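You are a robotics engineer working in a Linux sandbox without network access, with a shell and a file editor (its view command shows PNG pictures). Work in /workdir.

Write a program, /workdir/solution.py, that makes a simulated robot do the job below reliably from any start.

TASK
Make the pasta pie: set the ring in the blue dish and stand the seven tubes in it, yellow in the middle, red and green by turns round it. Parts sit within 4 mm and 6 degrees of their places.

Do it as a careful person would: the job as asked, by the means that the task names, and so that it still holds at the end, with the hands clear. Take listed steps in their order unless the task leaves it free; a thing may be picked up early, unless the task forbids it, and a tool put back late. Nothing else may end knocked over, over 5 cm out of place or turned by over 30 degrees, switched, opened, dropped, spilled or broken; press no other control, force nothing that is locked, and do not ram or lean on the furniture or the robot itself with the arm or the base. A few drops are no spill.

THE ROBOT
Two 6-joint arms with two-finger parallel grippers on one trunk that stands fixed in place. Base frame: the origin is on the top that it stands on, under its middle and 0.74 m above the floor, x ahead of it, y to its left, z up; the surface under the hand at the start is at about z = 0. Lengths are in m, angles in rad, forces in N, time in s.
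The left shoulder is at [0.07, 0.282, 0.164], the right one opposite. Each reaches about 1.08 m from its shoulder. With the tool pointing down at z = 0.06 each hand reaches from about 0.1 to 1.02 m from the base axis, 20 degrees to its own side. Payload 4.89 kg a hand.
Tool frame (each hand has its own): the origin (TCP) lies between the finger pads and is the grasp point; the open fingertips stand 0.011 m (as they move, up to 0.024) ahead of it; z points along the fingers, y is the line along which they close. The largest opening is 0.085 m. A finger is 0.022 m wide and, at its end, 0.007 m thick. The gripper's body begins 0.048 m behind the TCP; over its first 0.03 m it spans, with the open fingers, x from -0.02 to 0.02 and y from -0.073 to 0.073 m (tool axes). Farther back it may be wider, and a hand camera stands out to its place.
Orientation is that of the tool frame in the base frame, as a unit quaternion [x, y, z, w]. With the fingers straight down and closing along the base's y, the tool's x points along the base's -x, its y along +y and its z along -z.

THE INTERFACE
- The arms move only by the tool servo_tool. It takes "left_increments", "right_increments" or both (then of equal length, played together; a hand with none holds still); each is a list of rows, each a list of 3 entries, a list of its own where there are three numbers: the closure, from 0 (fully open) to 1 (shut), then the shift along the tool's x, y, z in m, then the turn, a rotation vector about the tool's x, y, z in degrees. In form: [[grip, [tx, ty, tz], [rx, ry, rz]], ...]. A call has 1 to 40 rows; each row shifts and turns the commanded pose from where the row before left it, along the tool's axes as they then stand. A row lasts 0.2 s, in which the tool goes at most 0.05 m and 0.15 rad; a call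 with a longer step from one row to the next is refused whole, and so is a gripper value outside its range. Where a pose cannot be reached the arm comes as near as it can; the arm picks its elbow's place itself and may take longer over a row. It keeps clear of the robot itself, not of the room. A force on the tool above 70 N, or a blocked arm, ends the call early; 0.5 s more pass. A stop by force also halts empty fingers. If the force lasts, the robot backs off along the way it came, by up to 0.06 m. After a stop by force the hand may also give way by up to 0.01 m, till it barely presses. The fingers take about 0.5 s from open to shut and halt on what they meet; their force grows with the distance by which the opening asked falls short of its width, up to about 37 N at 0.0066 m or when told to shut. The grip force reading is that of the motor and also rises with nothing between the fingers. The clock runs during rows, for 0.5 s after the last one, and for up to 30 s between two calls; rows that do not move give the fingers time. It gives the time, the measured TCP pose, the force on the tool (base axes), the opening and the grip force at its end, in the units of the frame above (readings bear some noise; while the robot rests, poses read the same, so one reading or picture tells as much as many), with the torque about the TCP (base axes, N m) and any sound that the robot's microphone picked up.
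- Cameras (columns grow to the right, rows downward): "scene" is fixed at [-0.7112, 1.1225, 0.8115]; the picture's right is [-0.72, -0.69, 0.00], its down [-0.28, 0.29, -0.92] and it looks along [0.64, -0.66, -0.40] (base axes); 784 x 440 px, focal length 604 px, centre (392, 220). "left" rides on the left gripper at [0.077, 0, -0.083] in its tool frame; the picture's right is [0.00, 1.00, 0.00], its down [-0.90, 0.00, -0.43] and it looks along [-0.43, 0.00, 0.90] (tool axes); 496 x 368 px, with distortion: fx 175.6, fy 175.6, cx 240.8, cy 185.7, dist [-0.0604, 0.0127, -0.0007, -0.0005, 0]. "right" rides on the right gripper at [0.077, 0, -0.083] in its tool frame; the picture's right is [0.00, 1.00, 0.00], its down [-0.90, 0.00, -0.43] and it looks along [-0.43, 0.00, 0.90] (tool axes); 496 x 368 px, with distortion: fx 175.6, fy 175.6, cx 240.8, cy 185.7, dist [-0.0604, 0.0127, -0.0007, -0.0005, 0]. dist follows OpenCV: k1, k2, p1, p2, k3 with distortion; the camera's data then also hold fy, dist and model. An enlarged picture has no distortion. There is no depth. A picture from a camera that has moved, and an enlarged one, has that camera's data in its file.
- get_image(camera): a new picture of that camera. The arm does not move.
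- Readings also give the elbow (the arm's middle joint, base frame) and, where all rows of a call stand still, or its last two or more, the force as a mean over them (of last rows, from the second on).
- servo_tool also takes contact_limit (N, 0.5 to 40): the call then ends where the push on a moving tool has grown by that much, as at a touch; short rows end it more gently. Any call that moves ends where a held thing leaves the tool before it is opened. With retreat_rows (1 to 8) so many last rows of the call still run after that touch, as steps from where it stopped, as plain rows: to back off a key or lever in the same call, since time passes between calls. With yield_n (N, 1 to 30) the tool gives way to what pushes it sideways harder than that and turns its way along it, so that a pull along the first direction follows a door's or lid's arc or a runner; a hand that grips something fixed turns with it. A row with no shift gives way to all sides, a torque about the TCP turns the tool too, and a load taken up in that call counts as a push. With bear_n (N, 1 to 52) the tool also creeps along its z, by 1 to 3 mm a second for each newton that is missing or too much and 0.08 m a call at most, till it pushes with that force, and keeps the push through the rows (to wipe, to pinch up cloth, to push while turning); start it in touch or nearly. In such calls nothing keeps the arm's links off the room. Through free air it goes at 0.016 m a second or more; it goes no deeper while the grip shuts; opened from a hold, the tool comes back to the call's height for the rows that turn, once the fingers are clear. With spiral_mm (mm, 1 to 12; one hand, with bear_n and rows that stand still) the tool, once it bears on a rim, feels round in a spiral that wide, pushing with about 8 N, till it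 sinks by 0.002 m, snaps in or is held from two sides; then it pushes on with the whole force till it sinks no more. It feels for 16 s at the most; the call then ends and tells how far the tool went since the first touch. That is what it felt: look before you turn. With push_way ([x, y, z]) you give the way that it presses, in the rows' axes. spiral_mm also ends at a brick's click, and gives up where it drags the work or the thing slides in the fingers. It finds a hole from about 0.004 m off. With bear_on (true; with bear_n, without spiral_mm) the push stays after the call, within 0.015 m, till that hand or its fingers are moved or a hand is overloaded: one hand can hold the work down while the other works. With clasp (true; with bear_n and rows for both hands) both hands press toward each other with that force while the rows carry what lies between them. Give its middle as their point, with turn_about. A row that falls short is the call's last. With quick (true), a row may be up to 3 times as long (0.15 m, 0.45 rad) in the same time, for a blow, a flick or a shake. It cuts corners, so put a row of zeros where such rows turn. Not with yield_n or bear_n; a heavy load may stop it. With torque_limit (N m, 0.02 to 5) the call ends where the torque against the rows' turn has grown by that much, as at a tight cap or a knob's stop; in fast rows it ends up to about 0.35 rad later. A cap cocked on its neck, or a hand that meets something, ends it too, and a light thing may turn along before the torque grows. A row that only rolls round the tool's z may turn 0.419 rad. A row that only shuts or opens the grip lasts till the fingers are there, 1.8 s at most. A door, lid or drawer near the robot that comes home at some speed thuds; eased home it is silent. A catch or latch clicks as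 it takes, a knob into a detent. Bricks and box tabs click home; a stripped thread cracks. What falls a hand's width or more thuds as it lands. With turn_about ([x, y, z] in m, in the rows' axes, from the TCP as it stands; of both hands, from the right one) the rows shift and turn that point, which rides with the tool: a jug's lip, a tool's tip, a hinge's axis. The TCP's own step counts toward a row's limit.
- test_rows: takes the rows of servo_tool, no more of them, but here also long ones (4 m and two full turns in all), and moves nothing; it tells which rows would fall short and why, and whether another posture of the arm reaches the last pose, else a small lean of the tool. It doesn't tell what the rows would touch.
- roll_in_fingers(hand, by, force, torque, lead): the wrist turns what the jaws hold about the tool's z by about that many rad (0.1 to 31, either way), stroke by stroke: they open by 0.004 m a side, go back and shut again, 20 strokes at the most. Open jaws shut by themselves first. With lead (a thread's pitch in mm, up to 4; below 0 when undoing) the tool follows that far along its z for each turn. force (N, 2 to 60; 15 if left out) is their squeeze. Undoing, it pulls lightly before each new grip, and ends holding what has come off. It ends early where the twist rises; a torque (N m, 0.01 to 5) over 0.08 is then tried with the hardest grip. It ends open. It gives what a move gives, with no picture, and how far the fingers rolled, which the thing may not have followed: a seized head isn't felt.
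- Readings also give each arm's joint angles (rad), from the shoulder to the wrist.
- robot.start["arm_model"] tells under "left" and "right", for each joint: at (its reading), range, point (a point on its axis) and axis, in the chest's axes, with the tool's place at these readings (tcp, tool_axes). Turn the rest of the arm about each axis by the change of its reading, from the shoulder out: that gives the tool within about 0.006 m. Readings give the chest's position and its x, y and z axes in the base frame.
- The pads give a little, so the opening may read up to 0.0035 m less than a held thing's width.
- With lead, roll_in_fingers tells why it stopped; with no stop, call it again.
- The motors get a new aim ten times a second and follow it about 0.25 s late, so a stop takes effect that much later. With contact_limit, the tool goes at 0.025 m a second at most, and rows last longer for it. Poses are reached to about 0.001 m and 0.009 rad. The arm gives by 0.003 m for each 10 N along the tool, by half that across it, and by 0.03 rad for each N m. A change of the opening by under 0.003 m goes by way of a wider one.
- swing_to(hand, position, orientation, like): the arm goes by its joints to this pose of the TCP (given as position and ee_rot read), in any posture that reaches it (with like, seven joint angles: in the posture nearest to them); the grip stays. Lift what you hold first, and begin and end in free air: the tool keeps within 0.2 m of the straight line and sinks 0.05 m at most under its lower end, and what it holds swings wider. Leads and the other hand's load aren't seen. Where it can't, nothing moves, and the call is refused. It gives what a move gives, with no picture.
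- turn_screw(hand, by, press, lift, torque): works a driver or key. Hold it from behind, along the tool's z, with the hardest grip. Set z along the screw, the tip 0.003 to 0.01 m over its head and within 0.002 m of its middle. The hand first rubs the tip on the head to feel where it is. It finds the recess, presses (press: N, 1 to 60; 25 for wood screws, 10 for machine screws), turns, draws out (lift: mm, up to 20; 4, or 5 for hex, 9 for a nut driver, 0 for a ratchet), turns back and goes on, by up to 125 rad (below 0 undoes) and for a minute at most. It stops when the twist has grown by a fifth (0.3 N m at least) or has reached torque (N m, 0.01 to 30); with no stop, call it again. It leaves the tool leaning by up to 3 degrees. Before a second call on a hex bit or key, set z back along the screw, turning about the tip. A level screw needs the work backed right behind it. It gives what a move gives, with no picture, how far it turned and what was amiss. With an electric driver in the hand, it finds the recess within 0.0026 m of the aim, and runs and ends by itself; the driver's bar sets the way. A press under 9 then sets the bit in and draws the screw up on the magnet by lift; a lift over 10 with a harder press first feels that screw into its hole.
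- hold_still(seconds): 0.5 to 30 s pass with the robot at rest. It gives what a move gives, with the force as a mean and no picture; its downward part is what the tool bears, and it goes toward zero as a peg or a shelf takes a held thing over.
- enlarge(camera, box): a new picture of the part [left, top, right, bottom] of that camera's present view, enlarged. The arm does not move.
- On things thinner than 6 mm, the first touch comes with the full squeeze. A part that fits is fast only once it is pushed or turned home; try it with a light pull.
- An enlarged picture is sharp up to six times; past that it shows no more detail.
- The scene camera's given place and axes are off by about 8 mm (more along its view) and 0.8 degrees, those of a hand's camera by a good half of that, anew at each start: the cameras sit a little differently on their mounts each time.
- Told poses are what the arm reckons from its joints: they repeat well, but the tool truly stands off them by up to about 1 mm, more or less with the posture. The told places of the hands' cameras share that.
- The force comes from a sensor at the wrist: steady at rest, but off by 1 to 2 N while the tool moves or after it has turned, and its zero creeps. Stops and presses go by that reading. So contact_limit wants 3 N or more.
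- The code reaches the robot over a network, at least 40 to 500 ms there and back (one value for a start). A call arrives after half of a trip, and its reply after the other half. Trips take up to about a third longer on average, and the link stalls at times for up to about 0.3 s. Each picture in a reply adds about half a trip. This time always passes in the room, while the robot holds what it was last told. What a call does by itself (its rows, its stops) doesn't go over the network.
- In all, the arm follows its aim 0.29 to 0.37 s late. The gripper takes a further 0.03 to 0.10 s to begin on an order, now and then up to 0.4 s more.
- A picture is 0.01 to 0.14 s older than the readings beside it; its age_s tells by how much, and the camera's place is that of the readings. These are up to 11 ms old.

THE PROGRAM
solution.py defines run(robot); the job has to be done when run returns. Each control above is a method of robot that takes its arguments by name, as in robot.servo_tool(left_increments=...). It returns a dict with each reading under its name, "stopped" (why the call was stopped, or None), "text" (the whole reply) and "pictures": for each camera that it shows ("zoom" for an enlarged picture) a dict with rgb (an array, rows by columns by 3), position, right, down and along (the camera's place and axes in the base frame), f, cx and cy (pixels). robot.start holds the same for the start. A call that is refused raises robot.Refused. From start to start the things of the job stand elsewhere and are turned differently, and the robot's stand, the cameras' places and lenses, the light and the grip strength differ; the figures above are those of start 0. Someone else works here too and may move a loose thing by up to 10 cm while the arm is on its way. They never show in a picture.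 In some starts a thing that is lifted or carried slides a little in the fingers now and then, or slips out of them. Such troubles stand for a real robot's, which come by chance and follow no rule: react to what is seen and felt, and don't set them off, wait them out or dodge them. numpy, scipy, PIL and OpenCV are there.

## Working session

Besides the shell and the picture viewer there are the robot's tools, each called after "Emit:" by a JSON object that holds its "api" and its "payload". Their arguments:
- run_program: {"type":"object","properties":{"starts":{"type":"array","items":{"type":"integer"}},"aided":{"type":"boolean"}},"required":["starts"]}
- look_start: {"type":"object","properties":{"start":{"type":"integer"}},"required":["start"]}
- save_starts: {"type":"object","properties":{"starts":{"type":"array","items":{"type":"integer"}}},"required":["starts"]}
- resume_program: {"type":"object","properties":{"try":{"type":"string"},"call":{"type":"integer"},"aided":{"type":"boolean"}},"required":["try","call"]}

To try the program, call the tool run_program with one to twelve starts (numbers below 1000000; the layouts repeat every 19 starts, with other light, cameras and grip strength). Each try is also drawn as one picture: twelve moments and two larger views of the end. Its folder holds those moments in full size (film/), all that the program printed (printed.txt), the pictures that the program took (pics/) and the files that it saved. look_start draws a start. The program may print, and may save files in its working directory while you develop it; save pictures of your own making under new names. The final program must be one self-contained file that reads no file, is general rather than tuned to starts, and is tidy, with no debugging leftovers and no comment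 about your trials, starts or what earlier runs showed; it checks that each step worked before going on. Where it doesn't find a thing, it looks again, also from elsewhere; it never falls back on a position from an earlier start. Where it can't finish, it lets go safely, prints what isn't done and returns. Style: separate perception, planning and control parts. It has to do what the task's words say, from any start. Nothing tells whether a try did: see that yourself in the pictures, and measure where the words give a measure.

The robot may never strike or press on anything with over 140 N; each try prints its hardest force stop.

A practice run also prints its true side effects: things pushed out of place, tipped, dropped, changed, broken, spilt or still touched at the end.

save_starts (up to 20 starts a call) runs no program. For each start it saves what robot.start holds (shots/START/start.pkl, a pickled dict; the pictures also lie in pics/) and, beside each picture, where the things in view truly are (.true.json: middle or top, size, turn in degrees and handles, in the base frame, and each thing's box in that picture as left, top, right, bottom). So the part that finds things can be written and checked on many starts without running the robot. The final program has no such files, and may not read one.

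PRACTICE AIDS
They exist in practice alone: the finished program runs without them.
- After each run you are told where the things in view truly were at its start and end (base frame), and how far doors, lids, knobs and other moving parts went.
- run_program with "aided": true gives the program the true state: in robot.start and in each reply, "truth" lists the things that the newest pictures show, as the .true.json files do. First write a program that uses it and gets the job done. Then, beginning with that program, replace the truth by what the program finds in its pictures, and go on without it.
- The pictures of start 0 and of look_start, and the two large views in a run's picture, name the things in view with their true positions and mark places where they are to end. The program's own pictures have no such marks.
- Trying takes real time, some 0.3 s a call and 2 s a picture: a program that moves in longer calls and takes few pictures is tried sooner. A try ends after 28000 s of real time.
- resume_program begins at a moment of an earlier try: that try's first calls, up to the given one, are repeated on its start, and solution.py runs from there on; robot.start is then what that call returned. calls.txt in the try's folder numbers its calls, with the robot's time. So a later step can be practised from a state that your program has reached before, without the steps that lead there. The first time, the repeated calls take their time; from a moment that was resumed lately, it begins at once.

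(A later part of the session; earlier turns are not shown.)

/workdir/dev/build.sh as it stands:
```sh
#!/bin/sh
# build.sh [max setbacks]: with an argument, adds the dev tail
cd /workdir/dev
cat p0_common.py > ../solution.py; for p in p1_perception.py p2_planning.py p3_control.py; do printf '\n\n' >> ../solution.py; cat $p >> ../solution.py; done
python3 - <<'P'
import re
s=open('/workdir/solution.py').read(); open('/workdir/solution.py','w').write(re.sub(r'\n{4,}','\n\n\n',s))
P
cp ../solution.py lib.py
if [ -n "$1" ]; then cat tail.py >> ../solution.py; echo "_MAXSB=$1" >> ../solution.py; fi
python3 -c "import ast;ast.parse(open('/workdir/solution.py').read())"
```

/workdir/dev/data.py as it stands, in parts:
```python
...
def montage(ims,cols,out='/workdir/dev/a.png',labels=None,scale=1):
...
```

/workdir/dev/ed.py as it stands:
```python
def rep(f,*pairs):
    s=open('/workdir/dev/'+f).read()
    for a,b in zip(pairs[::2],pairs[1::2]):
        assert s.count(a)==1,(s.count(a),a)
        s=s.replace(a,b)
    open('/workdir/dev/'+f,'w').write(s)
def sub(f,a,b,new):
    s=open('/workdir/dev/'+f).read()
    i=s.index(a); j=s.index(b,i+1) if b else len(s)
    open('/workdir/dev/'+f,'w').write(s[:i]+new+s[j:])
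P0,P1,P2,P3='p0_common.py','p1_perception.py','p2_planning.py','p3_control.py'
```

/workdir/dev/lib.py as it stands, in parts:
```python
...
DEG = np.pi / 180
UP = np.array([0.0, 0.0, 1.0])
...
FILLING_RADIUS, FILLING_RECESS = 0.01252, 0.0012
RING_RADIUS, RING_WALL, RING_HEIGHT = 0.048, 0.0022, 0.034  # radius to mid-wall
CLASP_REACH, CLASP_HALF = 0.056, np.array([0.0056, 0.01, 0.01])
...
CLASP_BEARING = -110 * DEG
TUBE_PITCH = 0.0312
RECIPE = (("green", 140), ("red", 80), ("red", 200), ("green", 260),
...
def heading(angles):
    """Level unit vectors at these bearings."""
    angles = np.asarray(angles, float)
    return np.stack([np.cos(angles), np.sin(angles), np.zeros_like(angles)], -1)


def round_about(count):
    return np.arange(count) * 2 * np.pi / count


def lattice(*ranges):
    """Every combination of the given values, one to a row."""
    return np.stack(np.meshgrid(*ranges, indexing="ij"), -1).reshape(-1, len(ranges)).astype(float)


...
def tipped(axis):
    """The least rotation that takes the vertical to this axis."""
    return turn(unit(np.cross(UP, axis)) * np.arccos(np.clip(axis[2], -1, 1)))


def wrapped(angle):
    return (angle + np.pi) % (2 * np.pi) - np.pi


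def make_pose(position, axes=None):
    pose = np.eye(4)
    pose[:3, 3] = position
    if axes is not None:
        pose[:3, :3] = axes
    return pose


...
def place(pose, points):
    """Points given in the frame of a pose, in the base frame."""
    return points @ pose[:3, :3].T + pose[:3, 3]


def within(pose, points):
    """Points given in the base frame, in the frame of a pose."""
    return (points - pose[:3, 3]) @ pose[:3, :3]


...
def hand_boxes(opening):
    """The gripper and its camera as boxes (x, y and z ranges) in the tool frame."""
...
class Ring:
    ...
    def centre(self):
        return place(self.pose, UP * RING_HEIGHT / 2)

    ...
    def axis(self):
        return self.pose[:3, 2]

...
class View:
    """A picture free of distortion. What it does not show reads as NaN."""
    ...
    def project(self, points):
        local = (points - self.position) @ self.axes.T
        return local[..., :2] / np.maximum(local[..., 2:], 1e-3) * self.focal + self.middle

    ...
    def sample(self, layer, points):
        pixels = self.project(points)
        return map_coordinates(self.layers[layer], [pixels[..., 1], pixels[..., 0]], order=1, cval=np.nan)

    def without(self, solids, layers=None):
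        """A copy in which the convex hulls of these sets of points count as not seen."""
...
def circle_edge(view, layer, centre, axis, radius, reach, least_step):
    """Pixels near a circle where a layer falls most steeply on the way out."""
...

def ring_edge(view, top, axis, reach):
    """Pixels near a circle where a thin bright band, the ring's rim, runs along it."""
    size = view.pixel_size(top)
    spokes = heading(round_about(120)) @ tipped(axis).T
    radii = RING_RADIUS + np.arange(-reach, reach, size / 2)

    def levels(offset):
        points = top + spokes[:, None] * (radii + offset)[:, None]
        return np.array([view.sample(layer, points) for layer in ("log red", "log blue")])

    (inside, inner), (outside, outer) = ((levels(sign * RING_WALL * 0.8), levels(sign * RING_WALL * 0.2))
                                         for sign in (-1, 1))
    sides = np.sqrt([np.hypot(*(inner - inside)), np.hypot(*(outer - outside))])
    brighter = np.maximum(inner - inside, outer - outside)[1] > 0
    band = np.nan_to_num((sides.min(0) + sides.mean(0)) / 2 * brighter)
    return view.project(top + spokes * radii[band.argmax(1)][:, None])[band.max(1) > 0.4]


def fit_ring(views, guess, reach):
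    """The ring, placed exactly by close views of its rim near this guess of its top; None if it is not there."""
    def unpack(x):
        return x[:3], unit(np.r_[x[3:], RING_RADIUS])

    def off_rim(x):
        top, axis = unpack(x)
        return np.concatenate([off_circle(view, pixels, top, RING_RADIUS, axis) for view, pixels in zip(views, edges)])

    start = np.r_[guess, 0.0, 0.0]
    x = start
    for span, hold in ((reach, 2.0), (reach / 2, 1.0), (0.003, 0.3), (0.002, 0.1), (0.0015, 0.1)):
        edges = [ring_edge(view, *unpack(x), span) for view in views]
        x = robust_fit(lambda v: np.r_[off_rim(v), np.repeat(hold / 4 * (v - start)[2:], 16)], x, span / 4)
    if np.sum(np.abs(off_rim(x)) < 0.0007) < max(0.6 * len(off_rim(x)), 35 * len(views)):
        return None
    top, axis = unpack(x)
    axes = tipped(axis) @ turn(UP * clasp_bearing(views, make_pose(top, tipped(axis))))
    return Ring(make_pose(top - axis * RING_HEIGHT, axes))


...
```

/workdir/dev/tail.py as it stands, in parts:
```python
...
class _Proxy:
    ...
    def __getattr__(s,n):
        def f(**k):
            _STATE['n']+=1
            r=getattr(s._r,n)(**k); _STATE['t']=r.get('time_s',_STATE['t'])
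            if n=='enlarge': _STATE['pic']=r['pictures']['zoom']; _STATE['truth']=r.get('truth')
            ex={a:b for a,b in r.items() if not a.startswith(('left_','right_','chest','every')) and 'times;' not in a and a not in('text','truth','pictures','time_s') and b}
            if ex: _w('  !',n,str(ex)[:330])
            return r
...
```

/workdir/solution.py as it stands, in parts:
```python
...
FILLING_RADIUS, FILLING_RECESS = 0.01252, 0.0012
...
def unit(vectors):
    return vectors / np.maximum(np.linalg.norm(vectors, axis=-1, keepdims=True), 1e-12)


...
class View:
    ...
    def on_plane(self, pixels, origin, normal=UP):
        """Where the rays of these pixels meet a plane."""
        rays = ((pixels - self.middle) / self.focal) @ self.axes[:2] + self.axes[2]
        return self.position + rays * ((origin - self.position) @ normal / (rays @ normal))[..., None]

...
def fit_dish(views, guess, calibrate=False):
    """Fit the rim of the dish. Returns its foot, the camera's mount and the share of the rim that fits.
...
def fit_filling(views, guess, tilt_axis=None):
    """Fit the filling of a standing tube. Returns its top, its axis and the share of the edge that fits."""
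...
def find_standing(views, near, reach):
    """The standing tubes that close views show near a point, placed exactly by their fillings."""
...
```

```bash
cd /workdir && cut -c1-260 runs/008_start1/trace.txt | head -32; cat > dev/rl.py <<'E'
import pickle,glob,cv2,sys
from lib import *
from data import montage
np.set_printoptions(precision=1,suppress=True,linewidth=170)
def load(run):
    d='/workdir/runs/'+run; L=pickle.load(open(d+'/log.pkl','rb')); F=sorted(glob.glob(d+'/pics/*zoom.png'),key=lambda f:int(f.split('/')[-1].split('_')[0]))
    assert len(F)==len(L),(len(F),len(L))
    for n,(e,f) in enumerate(zip(L,F)): e['file']=f; e['n']=n
    return L
def rgb(e): return np.ascontiguousarray(cv2.imread(e['file'])[:,:,::-1])
def view(e): return View(dict(e['pic'],rgb=rgb(e)),e['mount']).without([place(e['pose'],lattice(*b)) for b in hand_boxes(e['width'])[:7]])
if __name__=='__main__':
    L=load(sys.argv[1]); k=[int(a) for a in sys.argv[2:]]; montage([rgb(L[i]) for i in k],min(len(k),4),labels=k,scale=.75 if len(k)>3 else 1)
E
cd dev; python3 rl.py 008_start1 30 31 32
```

```text
   1    1.2   ! servo_tool {"left joints allow a turn about the tool's z of": [3.316, -2.618]}
   2    2.3   ! servo_tool {"right joints allow a turn about the tool's z of": [3.142, -2.793]}
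   3    4.5   ! servo_tool {"left joints allow a turn about the tool's z of": [3.316, -2.793]}
   6    7.5   ! servo_tool {"right joints allow a turn about the tool's z of": [2.793, -3.316]}
   9   11.4   ! servo_tool {"left joints allow a turn about the tool's z of": [2.967, -2.967]}
  12   15.2   ! servo_tool {"right joints allow a turn about the tool's z of": [2.967, -2.967]}
  14   15.2 read_table [v0, v1, v2, v3, v4, v5, v6, v7] table[340. -95.   0.] dish[357.7 -93.    0. ] leaf[534.6 -46.5   0. ] None boards0
        loose []
        in [] -> True  
  15   19.2   ! servo_tool {"left joints allow a turn about the tool's z of": [2.618, -3.316]}
  16   22.4   ! servo_tool {"right joints allow a turn about the tool's z of": [2.443, -3.491]}
  18   24.5   ! servo_tool {"right joints allow a turn about the tool's z of": [2.618, -3.316]}
  20   26.7   ! servo_tool {"right joints allow a turn about the tool's z of": [2.269, -3.665]}
  22   32.3   ! servo_tool {"right joints allow a turn about the tool's z of": [4.363, -1.571]}
  24   41.0   ! servo_tool {"right joints allow a turn about the tool's z of": [0.698, -5.236]}
  26   46.0   ! servo_tool {"right joints allow a turn about the tool's z of": [2.443, -3.491]}
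  27   46.0 fit_dish [v8, v9, v10, v11, v12, v13] [357.7 -93.    0. ] -> [[356.4 -88.4   0. ], [ 1.9 -0.1 -1.6  8.5 13.6 -2.5], 0.9833]  
  28   50.5   ! servo_tool {"right joints allow a turn about the tool's z of": [3.316, -2.793]}
  29   55.3   ! servo_tool {"left joints allow a turn about the tool's z of": [3.84, -2.094]}
  31   57.4   ! servo_tool {"left joints allow a turn about the tool's z of": [3.665, -2.269]}
  33   59.8   ! servo_tool {"left joints allow a turn about the tool's z of": [3.84, -2.094]}
  35   65.2   ! servo_tool {"left joints allow a turn about the tool's z of": [1.92, -4.014]}
  37   74.0   ! servo_tool {"left joints allow a turn about the tool's z of": [5.585, -0.349]}
  39   79.0   ! servo_tool {"left joints allow a turn about the tool's z of": [3.84, -2.094]}
  40   79.0 fit_dish [v14, v15, v16, v17, v18, v19] [356.4 -88.4   0. ] -> [[355.1 -88.7   0. ], [-0.1  0.5  6.4 -0.2  0.4  5.4], 1.0000]  
  41   80.9   ! servo_tool {"left joints allow a turn about the tool's z of": [3.84, -2.269]}
  43   82.7   ! servo_tool {"left joints allow a turn about the tool's z of": [3.84, -2.094]}
  44   82.7 fit_dish [v20, v21] [355.1 -88.7   0. ] -> [[355.4 -88.7   0. ], [], 1.0000]  
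  44   82.7 fit_ring [v20, v21] [355.4 -88.7  42. ] 0.0060 -> None  
  44   82.7 read_pie [v20, v21] table[340. -95.   0.] dish[355.4 -88.7   0. ] leaf[534.6 -46.5   0. ] None boards0
        loose []
        in [] -> None  
```

View /workdir/dev/a.png

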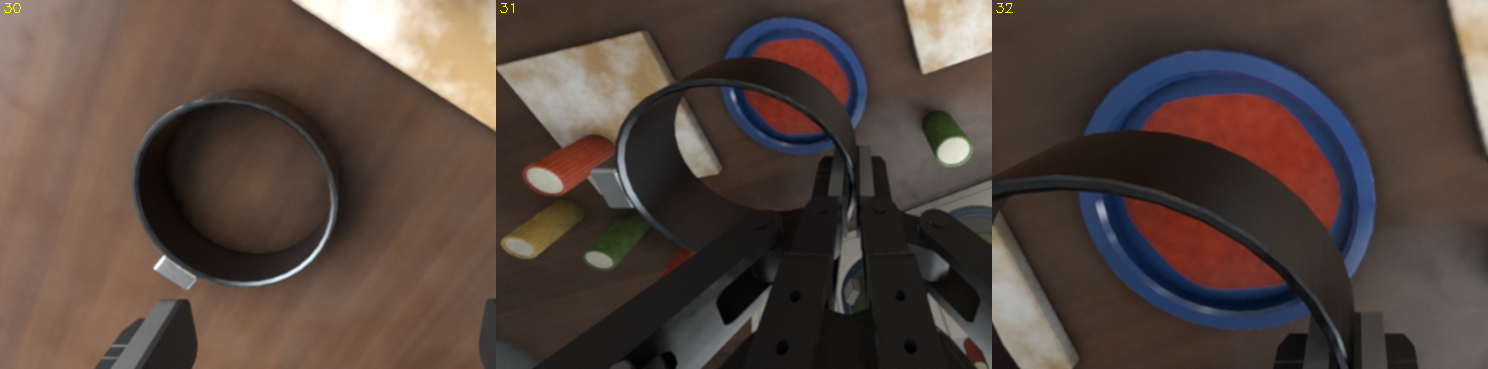

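```bash
cd /workdir && sed -i "s/and 'times;' not in a/and 'times;' not in a and 'joints allow' not in a/" dev/tail.py; for s in 1 9; do grep -v "^.\{12\}  ! servo_tool {\"[a-z]* joints allow" runs/008_start$s/trace.txt | cut -c1-230 | sed -n 11,30p; done
```

```text
  56   97.6 read_table [v22, v23, v24, v25, v26, v27, v28, v29] table[340. -85.   0.] dish[355.4 -88.7   0. ] leaf[528.4 -30.5   0. ] ring[348.8 239.    0. ] b0.0 t[0. 0.] boards2
        loose [g[244.2  68.3  34. ] t0.0, g[ 441.8 -331.5   24. ] t0.0, g[433.6  20.   24. ] t0.0, r[ 498.2 -289.4   24. ] t0.0, r[ 344.6 -285.3   34. ] t0.0, r[316.5  96.3  34. ] t0.0, y[ 401.9 -388.9   24. ] t0.0]
        in [] -> True  (2.4s)
  56   97.6 choose [] -> None  
  56   97.6 choose [ring[348.8 239.    0. ] b0.0 t[0. 0.]] -> [ring[348.8 239.    0. ] b0.0 t[0. 0.], right]  
  59  110.0 approach . -> V([307.2 215.   41. ] z[ 0.  0. -1.] x[ 0.5 -0.9  0. ] o30 c0.1 rp0)  
  60  110.0 fit_ring [v30] [348.8 239.   34. ] 0.0120 -> ring[351.1 240.9  -2.2] b78.0 t[-0.1 -2.7]  
  60  110.0 look_closely ring[348.8 239.    0. ] b0.0 t[0. 0.] -> ring[351.1 240.9  -2.2] b78.0 t[-0.1 -2.7]  
  62  113.7 approach . -> V([341.1 192.1  36.6] z[ 0.  0. -1.] x[ 1.  -0.2 -0. ] o30 c0.3 rp0)  
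  63  115.5 set_opening right 0.0300 -> None at[342.  192.  134.8] w29.6 F[-1.6, -4.4, -0.4] 
  64  119.4 feel_to right [341.1 192.1  61.6] 0.0050 6 -> -0.0002 at[341.  192.3  61.4] w29.6 F[0.4, -0.4, -0.3] 
  65  122.1 feel_to right [341.1 192.1  36.6] 0.0030 5 -> -0.0003 at[340.4 192.7  36.3] w29.6 F[-0.4, -0.5, -0.3] 
  66  123.6 set_opening right 0.0000 -> None at[340.4 192.7  36.4] w4.0 F[-0.4, -0.1, 0.1] 
  69  132.5 fit_ring [v31] [356.8 -87.9 126.9] 0.0080 -> ring[357.2 -82.7 101.6] b-109.5 t[-1.8 -2.7]  
  70  132.5 fit_dish [v32] [355.4 -88.7   0. ] -> [[356.3 -88.4   0. ], [], 0.8667]  
  72  137.6   ! servo_tool {'stopped': "stopped in row 10 (right hand): the force on the tool changed by as much as was asked; the commanded pose now lies on the row's line, as far along as the tool got", "right joints allow a tur
  72  137.6 feel_to right [373.3 -47.   35.1] 0.0015 -> 0.0147 at[373.4 -46.6  49.8] w4.0 F[-0.6, 1.0, -0.7] 
  72  137.6 SETBACK the ring caught on the dish ['next_step', 'set_ring']
  75  154.2   ! servo_tool {'stopped': "stopped in row 33 (right hand): the force on the tool changed by as much as was asked; the commanded pose now lies on the row's line, as far along as the tool got", "right joints allow a tur
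  75  154.2 feel_to right [341.1 192.1  36.6] 0.0030 -> -0.0003 at[340.6 193.2  36.3] w4.0 F[0.3, 0.2, -0.1] 
  56   99.6 read_table [v22, v23, v24, v25, v26, v27, v28, v29] table[340. -40.   0.] dish[355.5 -38.8   0. ] leaf[517.  -27.7   0. ] ring[187.8 172.4   0. ] b0.0 t[0. 0.] boards2
        loose [r[367.9 228.   15. ] t90.0, g[ 318.2 -313.5   24. ] t0.0, g[445.6 126.2  34. ] t0.0, g[370.9 124.4  34. ] t0.0, r[ 299.  -160.2   34. ] t0.0, r[ 317.8 -214.7   34. ] t0.0, y[ 316.6 -379.    24. ] t0.0]
        in [] -> True  (2.6s)
  56   99.6 choose [] -> None  
  56   99.6 choose [ring[187.8 172.4   0. ] b0.0 t[0. 0.]] -> [ring[187.8 172.4   0. ] b0.0 t[0. 0.], right]  
  59  110.6 approach . -> V([141.4 160.   41. ] z[ 0.  0. -1.] x[ 0.3 -1.   0. ] o30 c0.0 rp0)  
  60  110.6 fit_ring [v30] [187.8 172.4  34. ] 0.0120 -> ring[184.7 169.    0.2] b5.5 t[ 1.2 -0.1]  
  60  110.6 look_closely ring[187.8 172.4   0. ] b0.0 t[0. 0.] -> ring[184.7 169.    0.2] b5.5 t[ 1.2 -0.1]  
  62  112.8 approach . -> V([140.7 152.2  42.1] z[-0.  0. -1.] x[ 0.4 -0.9 -0. ] o30 c0.0 rp0)  
  63  114.6 set_opening right 0.0300 -> None at[141.2 152.2 134.7] w29.9 F[-0.1, 5.9, -3.5] 
  64  118.3 feel_to right [140.7 152.2  67.1] 0.0050 6 -> 0.0011 at[141.1 152.7  68.2] w29.9 F[0.2, -0.1, 0.6] 
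  65  121.0 feel_to right [140.7 152.2  42.1] 0.0030 5 -> -0.0007 at[140.7 152.5  41.4] w29.9 F[-0.2, 0.2, 0.0] 
  66  122.5 set_opening right 0.0000 -> None at[140.7 152.4  41.6] w4.0 F[0.2, -0.6, 0.4] 
  69  128.3 fit_ring [v31] [357.  -37.5 127.9] 0.0080 -> ring[356.  -34.1  97.3] b-112.5 t[-0.9 -2.8]  
  70  128.3 fit_dish [v32] [355.5 -38.8   0. ] -> [[355.1 -39.5   0. ], [], 0.8833]  
  72  133.7   ! servo_tool {'stopped': "stopped in row 11 (right hand): the force on the tool changed by as much as was asked; the commanded pose now lies on the row's line, as far along as the tool got", "right joints allow a tur
  72  133.7 feel_to right [358.6   6.9  40.4] 0.0015 -> 0.0134 at[358.3   7.7  53.8] w4.0 F[-1.0, 0.6, 0.1] 
  72  133.7 SETBACK the ring caught on the dish ['next_step', 'set_ring']
  75  146.7 feel_to right [140.7 152.2  42.1] 0.0030 -> 0.0001 at[140.9 152.4  42.2] w4.0 F[-1.2, -0.2, 1.7] 
  76  148.2 set_opening right 0.0170 -> None at[140.9 152.4  42. ] w16.9 F[-0.5, 0.2, 0.4] 
```

```bash
cd /workdir/dev && cat > t7.py <<'E'
from rl import *
ims=[]
for run,n,g in (('008_start1',31,[356.8,-87.9,126.9]),('008_start9',31,[357,-37.5,127.9]),('008_start1',30,[348.8,239,34])):
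    e=load(run)[n]; v=view(e); g=np.array(g)/1000; im=cv2.resize(rgb(e),None,fx=1.5,fy=1.5)
    r=fit_ring([v],g,.008)
    for P,c in ((v.project(g+heading(round_about(60))*RING_RADIUS),(0,255,0)),(v.project(place(r.pose,heading(round_about(60))*RING_RADIUS+UP*.034)),(255,0,255)),(ring_edge(v,r.top,r.axis,.0015),(255,255,0))):
        for p in P: cv2.circle(im,tuple(np.round(p*1.5).astype(int)),1,c,-1)
    ims.append(im[:450,100:620]); print(e['pose'][:3,3])
montage(ims,3)
E
python3 t7.py
```

```text
[ 0.4 -0.   0.1]
[0.4 0.  0.1]
[0.3 0.2 0.1]
```

View /workdir/dev/a.png

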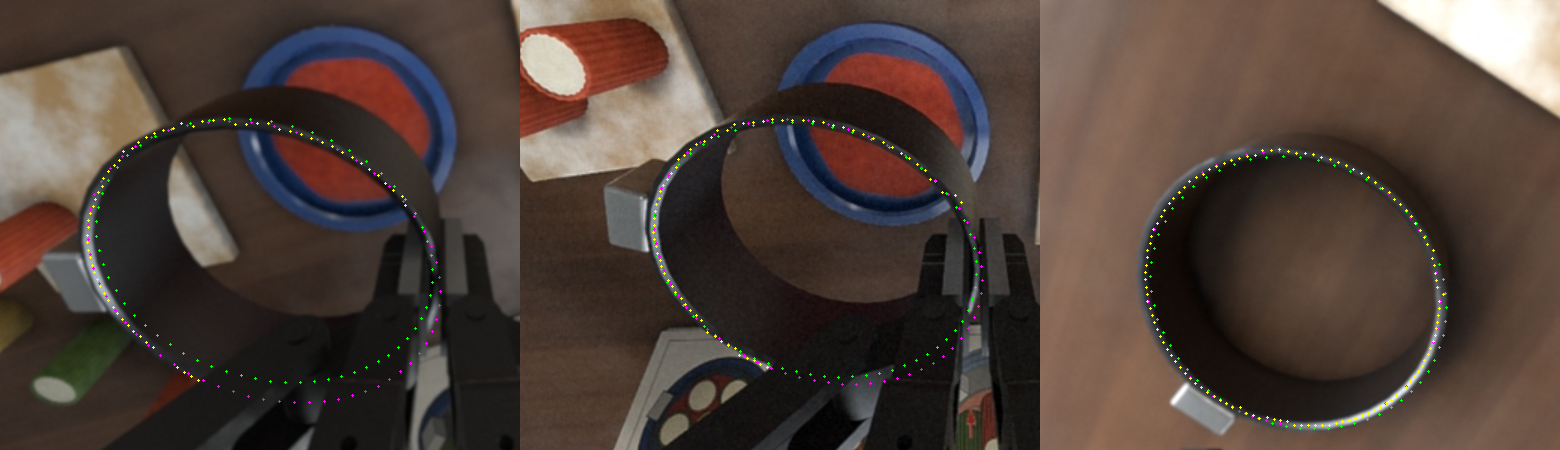

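```bash
cd /workdir/dev && cat > t7.py <<'E'
from rl import *
import data
M=pickle.load(open('mounts.pkl','rb'));W=pickle.load(open('worlds.pkl','rb'))
ims=[]
def un(v,img,c):
    P=v.project(c+heading(round_about(1100))[None]*np.arange(.042,.054,.0001)[:,None,None]).astype(np.float32)
    im=cv2.remap(img,P[...,0],P[...,1],cv2.INTER_LINEAR); im=(255*(im/255)**.6).astype(np.uint8)
    for r in (45,50): im[(r-42)*10,::6]=(0,255,0)
    im[0]=255; ims.append(im)
for s in (1,2,6,8):
    e=[e for e in data.load(s) if e['tag']=='ring'][0]; w=W[s]['ring']
    un(View(e['pic'],M[s,e['hand']][:6]),e['pic']['rgb'],np.array(w['centre'])*[1,1,2]-.0063*heading(w['yaw']*DEG))
e=load('008_start1')[32]; im=rgb(e)[110:330,:440]; ims.append(cv2.resize((255*(im/255)**.6).astype(np.uint8),None,fx=2.5,fy=2.5)[100:400])
cv2.imwrite('a.png',np.vstack(ims)[:,:,::-1])
E
python3 t7.py
```

```text
(no output)
```

View /workdir/dev/a.png

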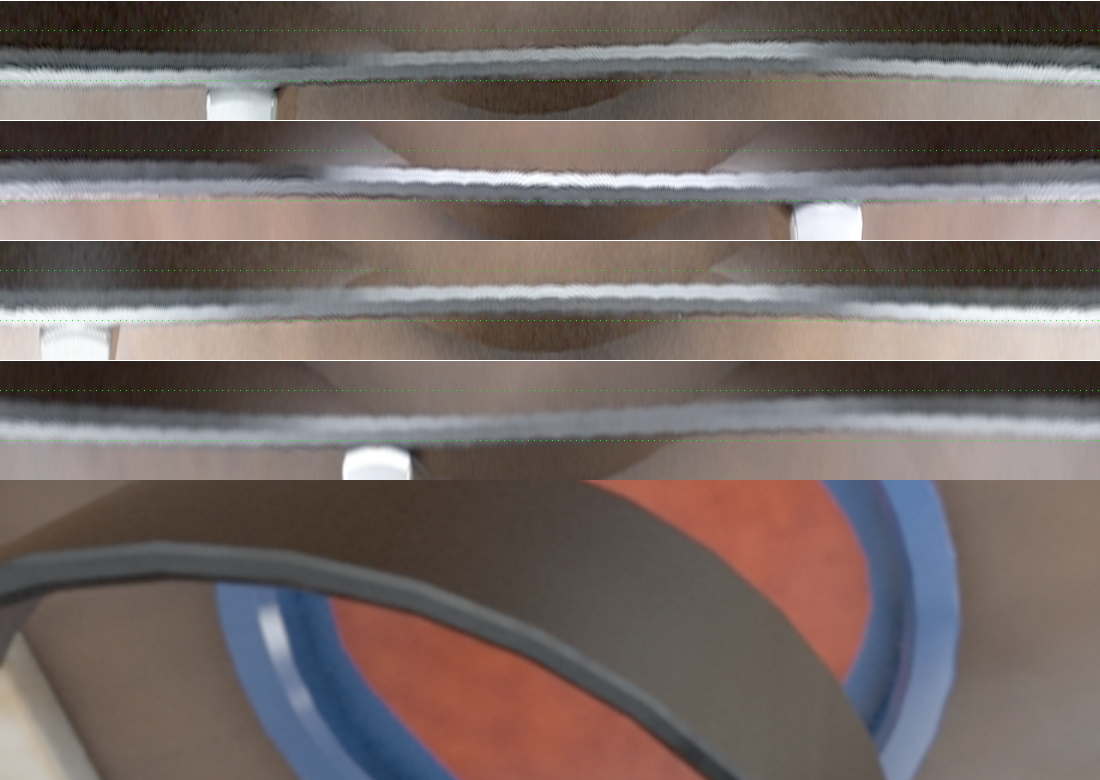

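```bash
cd /workdir/dev && python3 - <<'E'
from ed import *
rep(P0,"= 0.048, 0.0022, 0.034","= 0.048, 0.003, 0.034","TUBE_PITCH = 0.0312","TUBE_PITCH = 0.031")
sub(P1,"def ring_edge","def fit_ring",'''def ring_edge(view, top, axis, reach):
    """Pixels near a circle where a thin grey band, the ring's rim, runs along it."""
    spokes = heading(round_about(120)) @ tipped(axis).T
    radii = RING_RADIUS + np.arange(-reach, reach, 0.00015)

    def shade(offset):
        points = top + spokes[:, None] * (radii + offset * RING_WALL)[:, None]
        red, blue = view.sample("log red", points), view.sample("log blue", points)
        return np.array([(blue + red) / 2, 3 * (blue - red)])

    inside, inner, outer, outside = map(shade, (-0.7, -0.3, 0.3, 0.7))
    sides = np.sqrt([np.hypot(*(inner - inside)), np.hypot(*(outer - outside))])
    coloured = np.abs(inner[1] - outer[1]) + np.maximum(np.abs(inner[1] + outer[1]) - 1.5, 0)
    band = np.nan_to_num((sides.min(0) + sides.mean(0)) / 2 - 0.4 * coloured)
    return view.project(top + spokes * radii[band.argmax(1)][:, None])[band.max(1) > 0.4]


''')
E
./build.sh 3; cat > t7.py <<'E'
from rl import *
import data
M=pickle.load(open('mounts.pkl','rb'));W=pickle.load(open('worlds.pkl','rb'))
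def test(v,w,tag,e=None):
    a=w['yaw']*DEG; g=np.array(w['centre'])+UP*.017-.0063*heading(a)
    r=fit_ring([v],g+[.003,-.003,0],.01)
    print(tag,w['tilt'],*((  (r.top-g)*1000,r.axis[:2]/DEG,'%.1f'%(wrapped(r.bearing-a)/DEG),within(e['pose'],r.top)*1000 if e and tag=='set_ring' else '') if r else [None]))
for s in (1,2,6,8):
    e=[e for e in data.load(s) if e['tag']=='ring'][0]; test(View(e['pic'],M[s,e['hand']][:6]),W[s]['ring'],s)
for run in ('008_start1','008_start9'):
    L=load(run)
    for e in L:
        if e['tag']=='look_closely' or e['tag']=='set_ring' and L[e['n']-1]['tag']!='set_ring': test(view(e),[t for t in e['truth'] if 'ring' in t['name']][0],e['tag'],e)
E
python3 t7.py
```

```text
1 0 [-0.3  0.7  1. ] [-0.3  0.4] -0.5 
2 0 [-0.9 -0.4  1. ] [-0.2  0.3] -0.0 
6 0 [0.  0.2 0.9] [1.2 0.2] 0.0 
8 0 [-0.8  1.   0.9] [-0.2  0.2] -0.0 
look_closely 0 [ 1.5 -0.3  0.4] [-0.3 -0.5] -0.5 
set_ring 1 [ 0.8  1.  -1.1] [-0.3  0.2] -0.5 [  0.3 -47.1   3.1]
look_closely 0 [ 1.1 -0.3  0.3] [-0.2 -0.5] -0.5 
set_ring 1 [ 0.4  0.  -0.9] [-0.1  0.4] -0.5 [ -0.2 -47.3   3.3]
look_closely 0 [ 0.8 -0.5  0.3] [-0.3 -0.5] 0.0 
set_ring 1 [ 1.2  1.  -0.4] [0.4 0.6] -0.5 [  0.2 -46.9   3.6]
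look_closely 0 [ 1.7 -0.6  0.3] [-0.3 -0.6] 0.5 
set_ring 1 [ 1.4  1.1 -1. ] [-0.1  0.3] -1.0 [  0.1 -46.8   2.8]
look_closely 0 [ 0.4 -1.2  0.7] [-0.3  0.1] -0.5 
set_ring 1 [ 0.2 -1.3 -1. ] [-0.1  0.5] -0.0 [  0.3 -49.    8.9]
look_closely 0 [ 0.4 -1.8  0.9] [-0.1  0.2] -0.5 
set_ring 1 [-0.3 -0.4 -0.6] [0.3 0.2] -1.0 [  0.7 -48.3   8. ]
```

Emit:
{"api": "run_program", "payload": {"starts": [1,9], "aided": true}}

```text
start 1: the program ran to its end; ended at 617 s after 327 calls; force stops 0; side effects: none; picture: runs/009_start1/film.png
truly, at the start (base frame, m): baking ring middle [0.351, 0.245, 0.017], turned 79.0 degrees; filled pasta tube middle [0.401, -0.389, 0.024], turned -48.0 degrees; filled pasta tube middle [0.317, 0.097, 0.034], turned 46.0 degrees; filled pasta tube middle [0.433, 0.02, 0.024], turned 158.0 degrees; filled pasta tube middle [0.345, -0.286, 0.034], turned 121.0 degrees; filled pasta tube middle [0.244, 0.067, 0.034], turned 171.0 degrees; filled pasta tube middle [0.498, -0.29, 0.024], turned 175.0 degrees; filled pasta tube middle [0.441, -0.333, 0.024], turned -2.0 degrees; leaflet middle [0.622, -0.023, 0.133], turned -83.0 degrees; floured board middle [0.307, 0.081, 0.005], turned -90.0 degrees; floured board middle [0.332, -0.255, 0.005], turned -97.0 degrees; iron pie dish middle [0.355, -0.089, 0.009], turned -90.0 degrees
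truly, at the end (base frame, m): baking ring middle [0.353, -0.095, 0.025], turned -109.0 degrees; filled pasta tube middle [0.356, -0.088, 0.032], turned 26.0 degrees; filled pasta tube middle [0.382, -0.103, 0.032], turned 72.0 degrees; filled pasta tube middle [0.33, -0.072, 0.032], turned 177.0 degrees; filled pasta tube middle [0.33, -0.104, 0.032], turned 56.0 degrees; filled pasta tube middle [0.382, -0.072, 0.032], turned 131.0 degrees; filled pasta tube middle [0.356, -0.057, 0.032], turned 164.0 degrees; filled pasta tube middle [0.356, -0.12, 0.032], turned 57.0 degrees
Not done: the ring is not set in the dish
setbacks 2

start 9: the program ran to its end; ended at 519 s after 267 calls; force stops 0; side effects: none; picture: runs/009_start9/film.png
truly, at the start (base frame, m): baking ring middle [0.191, 0.171, 0.017], turned 5.0 degrees; filled pasta tube middle [0.317, -0.377, 0.024], turned -167.0 degrees; filled pasta tube middle [0.368, 0.228, 0.015], turned -10.0 degrees; filled pasta tube middle [0.444, 0.126, 0.034], turned -153.0 degrees; filled pasta tube middle [0.298, -0.16, 0.034], turned 101.0 degrees; filled pasta tube middle [0.37, 0.123, 0.034], turned 91.0 degrees; filled pasta tube middle [0.318, -0.215, 0.034], turned -178.0 degrees; filled pasta tube middle [0.318, -0.313, 0.024], turned 24.0 degrees; leaflet middle [0.612, -0.036, 0.133], turned -93.0 degrees; floured board middle [0.377, 0.116, 0.005], turned -94.0 degrees; floured board middle [0.296, -0.203, 0.005], turned -86.0 degrees
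truly, at the end (base frame, m): baking ring middle [0.353, -0.044, 0.025], turned -109.0 degrees; filled pasta tube middle [0.355, -0.036, 0.032], turned -76.0 degrees; filled pasta tube middle [0.382, -0.053, 0.032], turned -1.0 degrees; filled pasta tube middle [0.327, -0.022, 0.032], turned 90.0 degrees; filled pasta tube middle [0.354, -0.006, 0.032], turned 154.0 degrees; filled pasta tube middle [0.381, -0.023, 0.032], turned 76.0 degrees; filled pasta tube middle [0.329, -0.057, 0.032], turned -173.0 degrees; filled pasta tube middle [0.356, -0.07, 0.032], turned -37.0 degrees; leaflet middle [0.612, -0.036, 0.133], turned -93.0 degrees
Not done: the ring is not set in the dish
setbacks 0
```

```bash
cd /workdir && grep -B7 -A1 SETBACK runs/009_start1/trace.txt | cut -c1-220; echo; grep -E "^ +in \[.+\]|fit_ring" runs/009_start9/trace.txt | cut -c1-260; cd dev; python3 - <<'E'
from rl import *
ims=[]
for r in ('009_start1','009_start9'):
    L=load(r); ims+=[rgb(e) for e in L[-4:]]
montage(ims,4,scale=.75)
E
```

```text
 133  244.3 feel_to right [433.5  20.   86.8] 0.0050 6 -> -0.0003 at[433.8  20.7  86.5] w50.0 F[-0.3, -0.2, 0.5] 
 134  247.0 feel_to right [433.5  20.   61.8] 0.0030 5 -> 0.0004 at[432.8  19.9  62.2] w50.0 F[0.6, -0.1, 0.0] 
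 135  249.2 set_opening right 0.0220 -> None at[432.7  19.9  62.5] w29.6 F[0.4, -0.2, 0.1] 
 138  254.7 approach . -> V([383.  -72.5  80.7] z[ 0.  0. -1.] x[-0. -1.  0.] o34 c2.0 rp0)  
 140  254.7 fit_dish [v47] [356.  -88.8   0. ] -> [[356.7 -89.    0. ], [], 0.5500]  
 143  259.6   ! servo_tool {'stopped': "stopped in row 5 (right hand): the force on the tool changed by as much as was asked; the commanded pose now lies on the row's line, as far along as the tool got", 'stopped in row 
 143  259.6 feel_to right [380.1 -71.9  97.6] 0.0015 -> 0.0209 at[380.8 -71.7 118.5] w29.6 F[-0.3, 0.2, 0.0] 
 143  259.6 SETBACK the tube caught on its way in ['next_step', 'stand_in_pie']
 146  270.8 feel_to right [433.5  20.   61.8] 0.0030 -> 0.0011 at[433.8  19.7  62.9] w29.6 F[0.3, 0.1, -0.2] 
--
 245  449.9 feel_to right [ 441.8 -333.    61.7] 0.0030 5 -> -0.0000 at[ 442.  -332.8   61.7] w50.4 F[0.1, -0.2, -0.5] 
 246  452.2 set_opening right 0.0220 -> None at[ 442.  -332.8   61.9] w30.0 F[0.0, -0.3, 0.2] 
 249  458.1 approach . -> V([ 356.8 -119.7   68.6] z[ 0.  0. -1.] x[-0.5 -0.9  0. ] o34 c2.2 rp0)  
 251  458.1 fit_dish [v75] [356.2 -88.7   0. ] -> [[356.2 -88.8   0. ], [], 0.5250]  
 254  465.4 feel_to right [ 356.1 -119.1   97.5] 0.0015 -> -0.0004 at[ 357.  -118.3   97.1] w30.0 F[-0.1, -0.7, 0.3] 
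 255  468.6   ! servo_tool {'stopped': "stopped in row 12 (right hand): the force on the tool changed by as much as was asked; the commanded pose now lies on the row's line, as far along as the tool got", 'stopped in row
 255  468.6 feel_to right [ 356.1 -119.6   69.5] 0.0020 6 -> 0.0087 at[ 357.  -118.8   78.2] w30.0 F[-0.3, 0.0, -1.2] 
 255  468.6 SETBACK the tube caught on its way in ['next_step', 'stand_in_pie']
 258  479.8 feel_to right [ 441.8 -333.    61.7] 0.0030 -> 0.0007 at[ 442.  -332.8   62.4] w30.0 F[-0.2, -0.6, 0.2] 

  44   85.7 fit_ring [v20, v21] [355.5 -38.8  42. ] 0.0060 -> None  
  60  111.7 fit_ring [v30] [186.5 170.7  34. ] 0.0120 -> ring[185.1 169.5   0.7] b4.5 t[-0.3 -0. ]  
  69  129.6 fit_ring [v31] [355.7 -38.3 127.1] 0.0080 -> ring[355.  -38.9  91.9] b-112.0 t[-0.4  0.5]  
  79  146.3 fit_ring [v33, v34] [355.  -39.6  42. ] 0.0060 -> ring[355.  -38.9   8.7] b-109.0 t[-1.3 -0.6]  
 119  230.8 fit_ring [v39, v40] [355.  -39.5  42. ] 0.0060 -> ring[355.  -38.8   8.9] b-109.0 t[-1.2 -0.9]  
        in [g[381.5 -23.1  32.6] t0.0] -> None  
 143  275.7 fit_ring [v44, v45] [355.  -39.5  42. ] 0.0060 -> ring[355.5 -38.9   8.7] b-109.0 t[-2.1 -0.3]  
        in [g[381.7 -23.   32.1] t0.0, r[382.7 -53.4  32. ] t0.0] -> None  
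 168  323.7 fit_ring [v49, v50] [355.3 -39.   42. ] 0.0060 -> ring[354.9 -38.3  10. ] b-109.5 t[-1.  -0.6]  
        in [r[353.5  -6.8  33.2] t0.0, g[381.5 -22.6  33.1] t0.0, r[382.5 -52.8  33. ] t0.0] -> None  
 192  367.8 fit_ring [v54, v55] [355.5 -39.   42. ] 0.0060 -> ring[355.6 -38.    9.4] b-109.0 t[-1.7 -0.8]  
        in [g[328.3 -22.9  31.8] t0.0, r[354.2  -6.6  31.9] t0.0, g[382.4 -22.5  31.7] t0.0, r[383.5 -52.9  31.6] t0.0] -> None  
 217  414.9 fit_ring [v59, v60] [354.9 -39.7  42. ] 0.0060 -> ring[354.5 -38.1  10.2] b-109.0 t[-1.3 -1. ]  
        in [g[326.4 -23.1  33.2] t0.0, r[353.4  -6.6  33.2] t0.0, y[354.5 -36.3  33. ] t0.0, g[381.1 -23.3  33.1] t0.0, r[382.  -53.5  33.1] t0.0] -> None  
 242  466.7 fit_ring [v64, v65] [355.4 -38.9  42. ] 0.0060 -> ring[354.7 -37.7  10.4] b-109.5 t[-0.9 -0.7]  
        in [g[327.  -22.3  32.5] t0.0, r[354.1  -5.8  32.6] t0.0, g[355.5 -70.6  32.4] t0.0, y[355.3 -35.5  32.2] t0.0, g[381.9 -22.5  32.5] t0.0, r[382.9 -52.8  32.4] t0.0] -> None  
 266  505.2 fit_ring [v69, v70] [355.4 -38.9  42. ] 0.0060 -> ring[354.7 -37.6  10.8] b-109.0 t[-1.2 -2.3]  
        in [g[327.1 -22.3  32.2] t0.0, r[330.  -57.2  32.1] t0.0, r[354.2  -5.7  32.3] t0.0, y[355.4 -35.5  31.9] t0.0, g[356.8 -69.8  32. ] t0.0, g[382.1 -22.4  32.2] t0.0, r[383.1 -52.8  32. ] t0.0] -> None  
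```

View /workdir/dev/a.png

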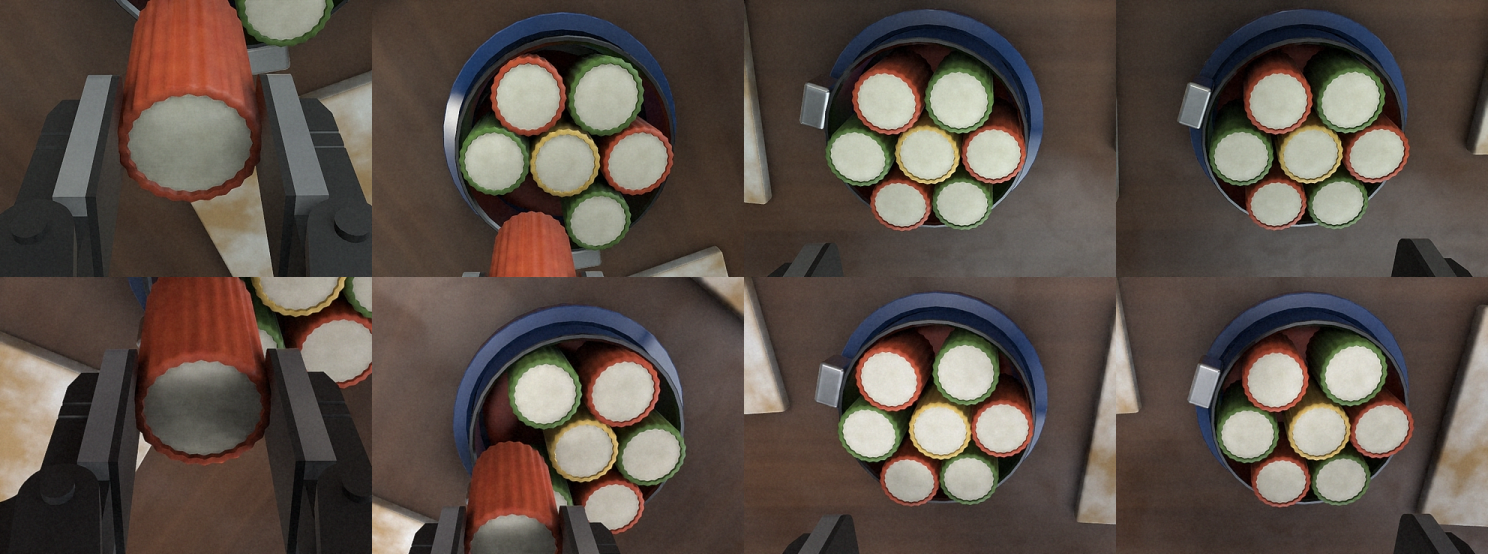

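```bash
cd /workdir/dev && cp ../solution.py v1_solution.py && cat > t8.py <<'E'
from rl import *
A=[]
for r in sys.argv[1:]:
    L=load(r)
    for e in L:
        if e['tag']=='stand_in_pie' and L[e['n']-1]['tag']!='stand_in_pie':
            v=view(e); top,ax,sh=fit_filling([v],place(e['pose'],UP*.0126),e['pose'][:3,1]); t2,_,s2=fit_filling([v],place(e['pose'],UP*.0126))
            tr=min([t for t in e['truth'] if 'tube' in t['name']],key=lambda t:np.linalg.norm(t['centre']-top))
            print(r,e['n'],e['hand'],within(e['pose'],top)*1000,(ax@e['pose'][:3,:3])[:2]/DEG,'%.2f'%sh,'| no tilt',within(e['pose'],t2)*1000,'| true centre',within(e['pose'],np.array(tr['centre']))*1000,tr['tilt'])
        elif e['tag'] in('stand_in_pie','inspect_pie'):
            v=view(e); d=[t for t in e['truth'] if 'dish' in t['name']]; 
            if d: dish=np.array(d[0]['centre'])*[1,1,0]
            f,_,sh=fit_dish([v],dish); tocam=unit((v.position-dish)*[1,1,0])
            for t in find_standing([v],dish,.05):
                tr=min([x for x in e['truth'] if 'tube' in x['name']],key=lambda x:np.linalg.norm(x['centre']-t.centre))
                c=t.top-UP*FILLING_RECESS; p=v.on_plane(v.project(c),UP*(.056-FILLING_RECESS))
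                A.append([(t.centre-tr['centre'])[2],(t.centre-tr['centre']-f+dish)@tocam,(p-tr['centre']-f+dish)@tocam,(f-dish)@tocam,e['tag']=='inspect_pie'])
A=np.array(A); np.set_printoptions(precision=2)
for k in (0,1): print(A[A[:,4]==k,:4].mean(0)*1000,A[A[:,4]==k,:4].std(0)*1000)
E
python3 t8.py 009_start1 009_start9; grep -A9 "fit_dish \[v5[38]\]" ../runs/009_start9/trace.txt | grep -E "feel|fit_dish|set_op"| cut -c1-170
```

```text
009_start1 36 right [-0.5 -0.3 14. ] [-0.8 -0. ] 0.93 | no tilt [-0.8 -0.3 14.5] | true centre [ 1.   0.2 38.5] 0
009_start1 41 right [-0.1 -0.7 12.7] [-1.2  0.3] 0.89 | no tilt [-0.6 -0.7 13.4] | true centre [-0.   0.2 38.1] 0
009_start1 46 right [-0.3 -0.9 13.6] [-1.2  0.2] 0.87 | no tilt [-1.1 -0.9 14.7] | true centre [-0.8  0.2 38.1] 1
009_start1 59 right [-1.7  0.2 14.5] [-0.8  0.1] 1.00 | no tilt [-2.1  0.2 15. ] | true centre [-0.1  0.2 39.2] 0
009_start1 64 right [ 0.4 -0.5 13.1] [-1.   0.4] 0.89 | no tilt [-0.  -0.5 13.7] | true centre [ 1.5  0.1 37.3] 0
009_start1 69 right [ 0.4 -0.9 11.6] [-1.2  0.3] 0.87 | no tilt [-0.3 -0.9 12.5] | true centre [ 0.9  0.4 36.3] 0
009_start1 74 right [-0.  -0.6 13.5] [-0.5  0.1] 0.91 | no tilt [-0.3 -0.6 13.8] | true centre [ 0.5  0.5 38. ] 1
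009_start1 87 right [-0.3 -0.7 13.9] [-1.   0.1] 0.91 | no tilt [-0.7 -0.7 14.4] | true centre [ 0.7  0.7 38.5] 0
009_start1 92 left [-1.5  0.2 11.9] [-1.3  0.2] 0.91 | no tilt [-2.4  0.2 13. ] | true centre [-0.9 -0.7 36.4] 1
009_start9 37 right [ 0.  -0.3 13.7] [-0.7 -0. ] 0.97 | no tilt [-0.5 -0.2 14.4] | true centre [ 0.1  0.1 38. ] 0
009_start9 42 right [-0.9  0.  12.9] [-1.1  0.1] 0.97 | no tilt [-1.6  0.  13.9] | true centre [-1.  -0.  37.9] 180
009_start9 47 left [-0.  -0.3 13.4] [-1.1  0.3] 0.97 | no tilt [-0.6 -0.3 14.2] | true centre [ 1.1  0.1 38. ] 1
009_start9 52 left [ 1.3  0.1 11.9] [-1.5  0. ] 0.91 | no tilt [ 0.5  0.1 13.1] | true centre [ 1.8  0.1 35.7] 0
009_start9 57 right [ 1.  -0.8 11.4] [-1.3  0.3] 0.89 | no tilt [ 0.3 -0.8 12.4] | true centre [ 0.8 -0.8 36. ] 0
009_start9 62 left [ 0.8 -0.2 12. ] [-1.9 -0. ] 0.82 | no tilt [-0.  -0.1 13.1] | true centre [ 0.5  0.4 37. ] 1
009_start9 67 left [-0.1 -0.1 11.7] [-1.8 -0. ] 0.85 | no tilt [-1.  -0.1 13.1] | true centre [ 0.1 -0.  36.7] 0
[ 1.11  0.04 -0.3   0.18] [4.96 1.6  0.3  0.44]
[ 0.44 -0.2  -0.39 -0.53] [2.55 1.19 0.4  0.43]
 182  347.6 fit_dish [v53] [355.3 -39.    0. ] -> [[355.5 -38.6   0. ], [], 0.5833]  
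 185  354.9 feel_to left [327.4 -26.4  95.9] 0.0015 -> -0.0004 at[327.6 -26.1  95.5] w29.9 F[0.1, 0.6, -0.6] 
 186  357.4 feel_to left [327.2 -23.5  81. ] 0.0020 6 -> -0.0001 at[327.4 -22.9  80.9] w29.9 F[0.2, 0.3, -0.6] 
 187  358.9 set_opening left 0.0345 -> None at[327.4 -22.9  80.9] w34.6 F[0.5, 0.2, 0.1] 
 192  367.8 fit_dish [v54, v55] [355.5 -38.6   0. ] -> [[355.5 -39.    0. ], [], 0.5750]  
 207  396.7 fit_dish [v58] [355.5 -39.    0. ] -> [[355.2 -39.8   0. ], [], 0.5667]  
 210  404.3 feel_to right [352.3 -43.   95.4] 0.0015 -> 0.0003 at[352.4 -42.9  95.7] w29.9 F[0.0, 0.1, -0.7] 
 211  406.8 feel_to right [354.4 -38.   81. ] 0.0020 6 -> -0.0000 at[354.1 -37.7  81. ] w29.9 F[0.2, -0.2, -0.3] 
 212  408.3 set_opening right 0.0345 -> None at[354.1 -37.7  81. ] w34.9 F[0.0, -0.3, 0.4] 
 217  414.9 fit_dish [v59, v60] [355.2 -39.8   0. ] -> [[354.9 -39.7   0. ], [], 0.5500]  
```

```bash
cd /workdir/dev && cat > t9.py <<'E'
from rl import *
np.set_printoptions(precision=2)
P=[];Q=[];ims=[]
for r in sys.argv[1:]:
    L=load(r)
    for e in L:
        if e['tag']=='stand_in_pie' and L[e['n']-1]['tag']!='stand_in_pie':
            v=view(e); top,ax,sh=fit_filling([v],place(e['pose'],UP*.0126)); c=top-UP*FILLING_RECESS
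            px=circle_edge(v,'blue level',c,UP,.0125,.0015,4); p=within(make_pose(c,e['pose'][:3,:3]),v.on_plane(px,c))
            a=np.arctan2(p[:,1],p[:,0]); P+=list(zip(a,np.hypot(p[:,0],p[:,1])))
            if e['n'] in (46,62,67):
                im=rgb(e)
                for q in px: cv2.circle(im,tuple(np.round(q).astype(int)),1,(0,0,255),-1)
                ims.append(cv2.resize(im[100:280,140:360],None,fx=2,fy=2))
        elif e['tag']=='inspect_pie':
            v=view(e)
            for t in find_standing([v],e['pose'][:3,3],.08):
                if abs(t.centre[2]-.032)>.002: print(r,e['n'],t.colour,t.centre*1000)
                else:
                    c=t.top-UP*FILLING_RECESS; p=v.on_plane(circle_edge(v,'blue level',c,UP,.0125,.0015,4),c)-c; s=v.position-c
                    Q+=list(zip(wrapped(np.arctan2(p[:,1],p[:,0])-np.arctan2(s[1],s[0])),np.hypot(p[:,0],p[:,1])))
for P in map(np.array,(P,Q)): print(np.array([np.median(P[abs(abs(P[:,0])-a)<8*DEG,1]) for a in np.arange(0,181,15)*DEG])*1000)
montage(ims,3)
E
python3 t9.py 009_start1 009_start9
```

```text
009_start1 71 yellow [350.78 -84.48  47.4 ]
009_start1 76 yellow [351.25 -84.39  47.49]
009_start1 89 yellow [350.59 -84.13  48.43]
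[12.41 12.44 12.48 12.55 12.61 12.61 12.67 12.59 12.54 12.51 12.5  12.49 12.48]
[12.47 12.47 12.52 12.55 12.55 12.56 12.53 12.51 12.5  12.51 12.52 12.52 12.52]
```

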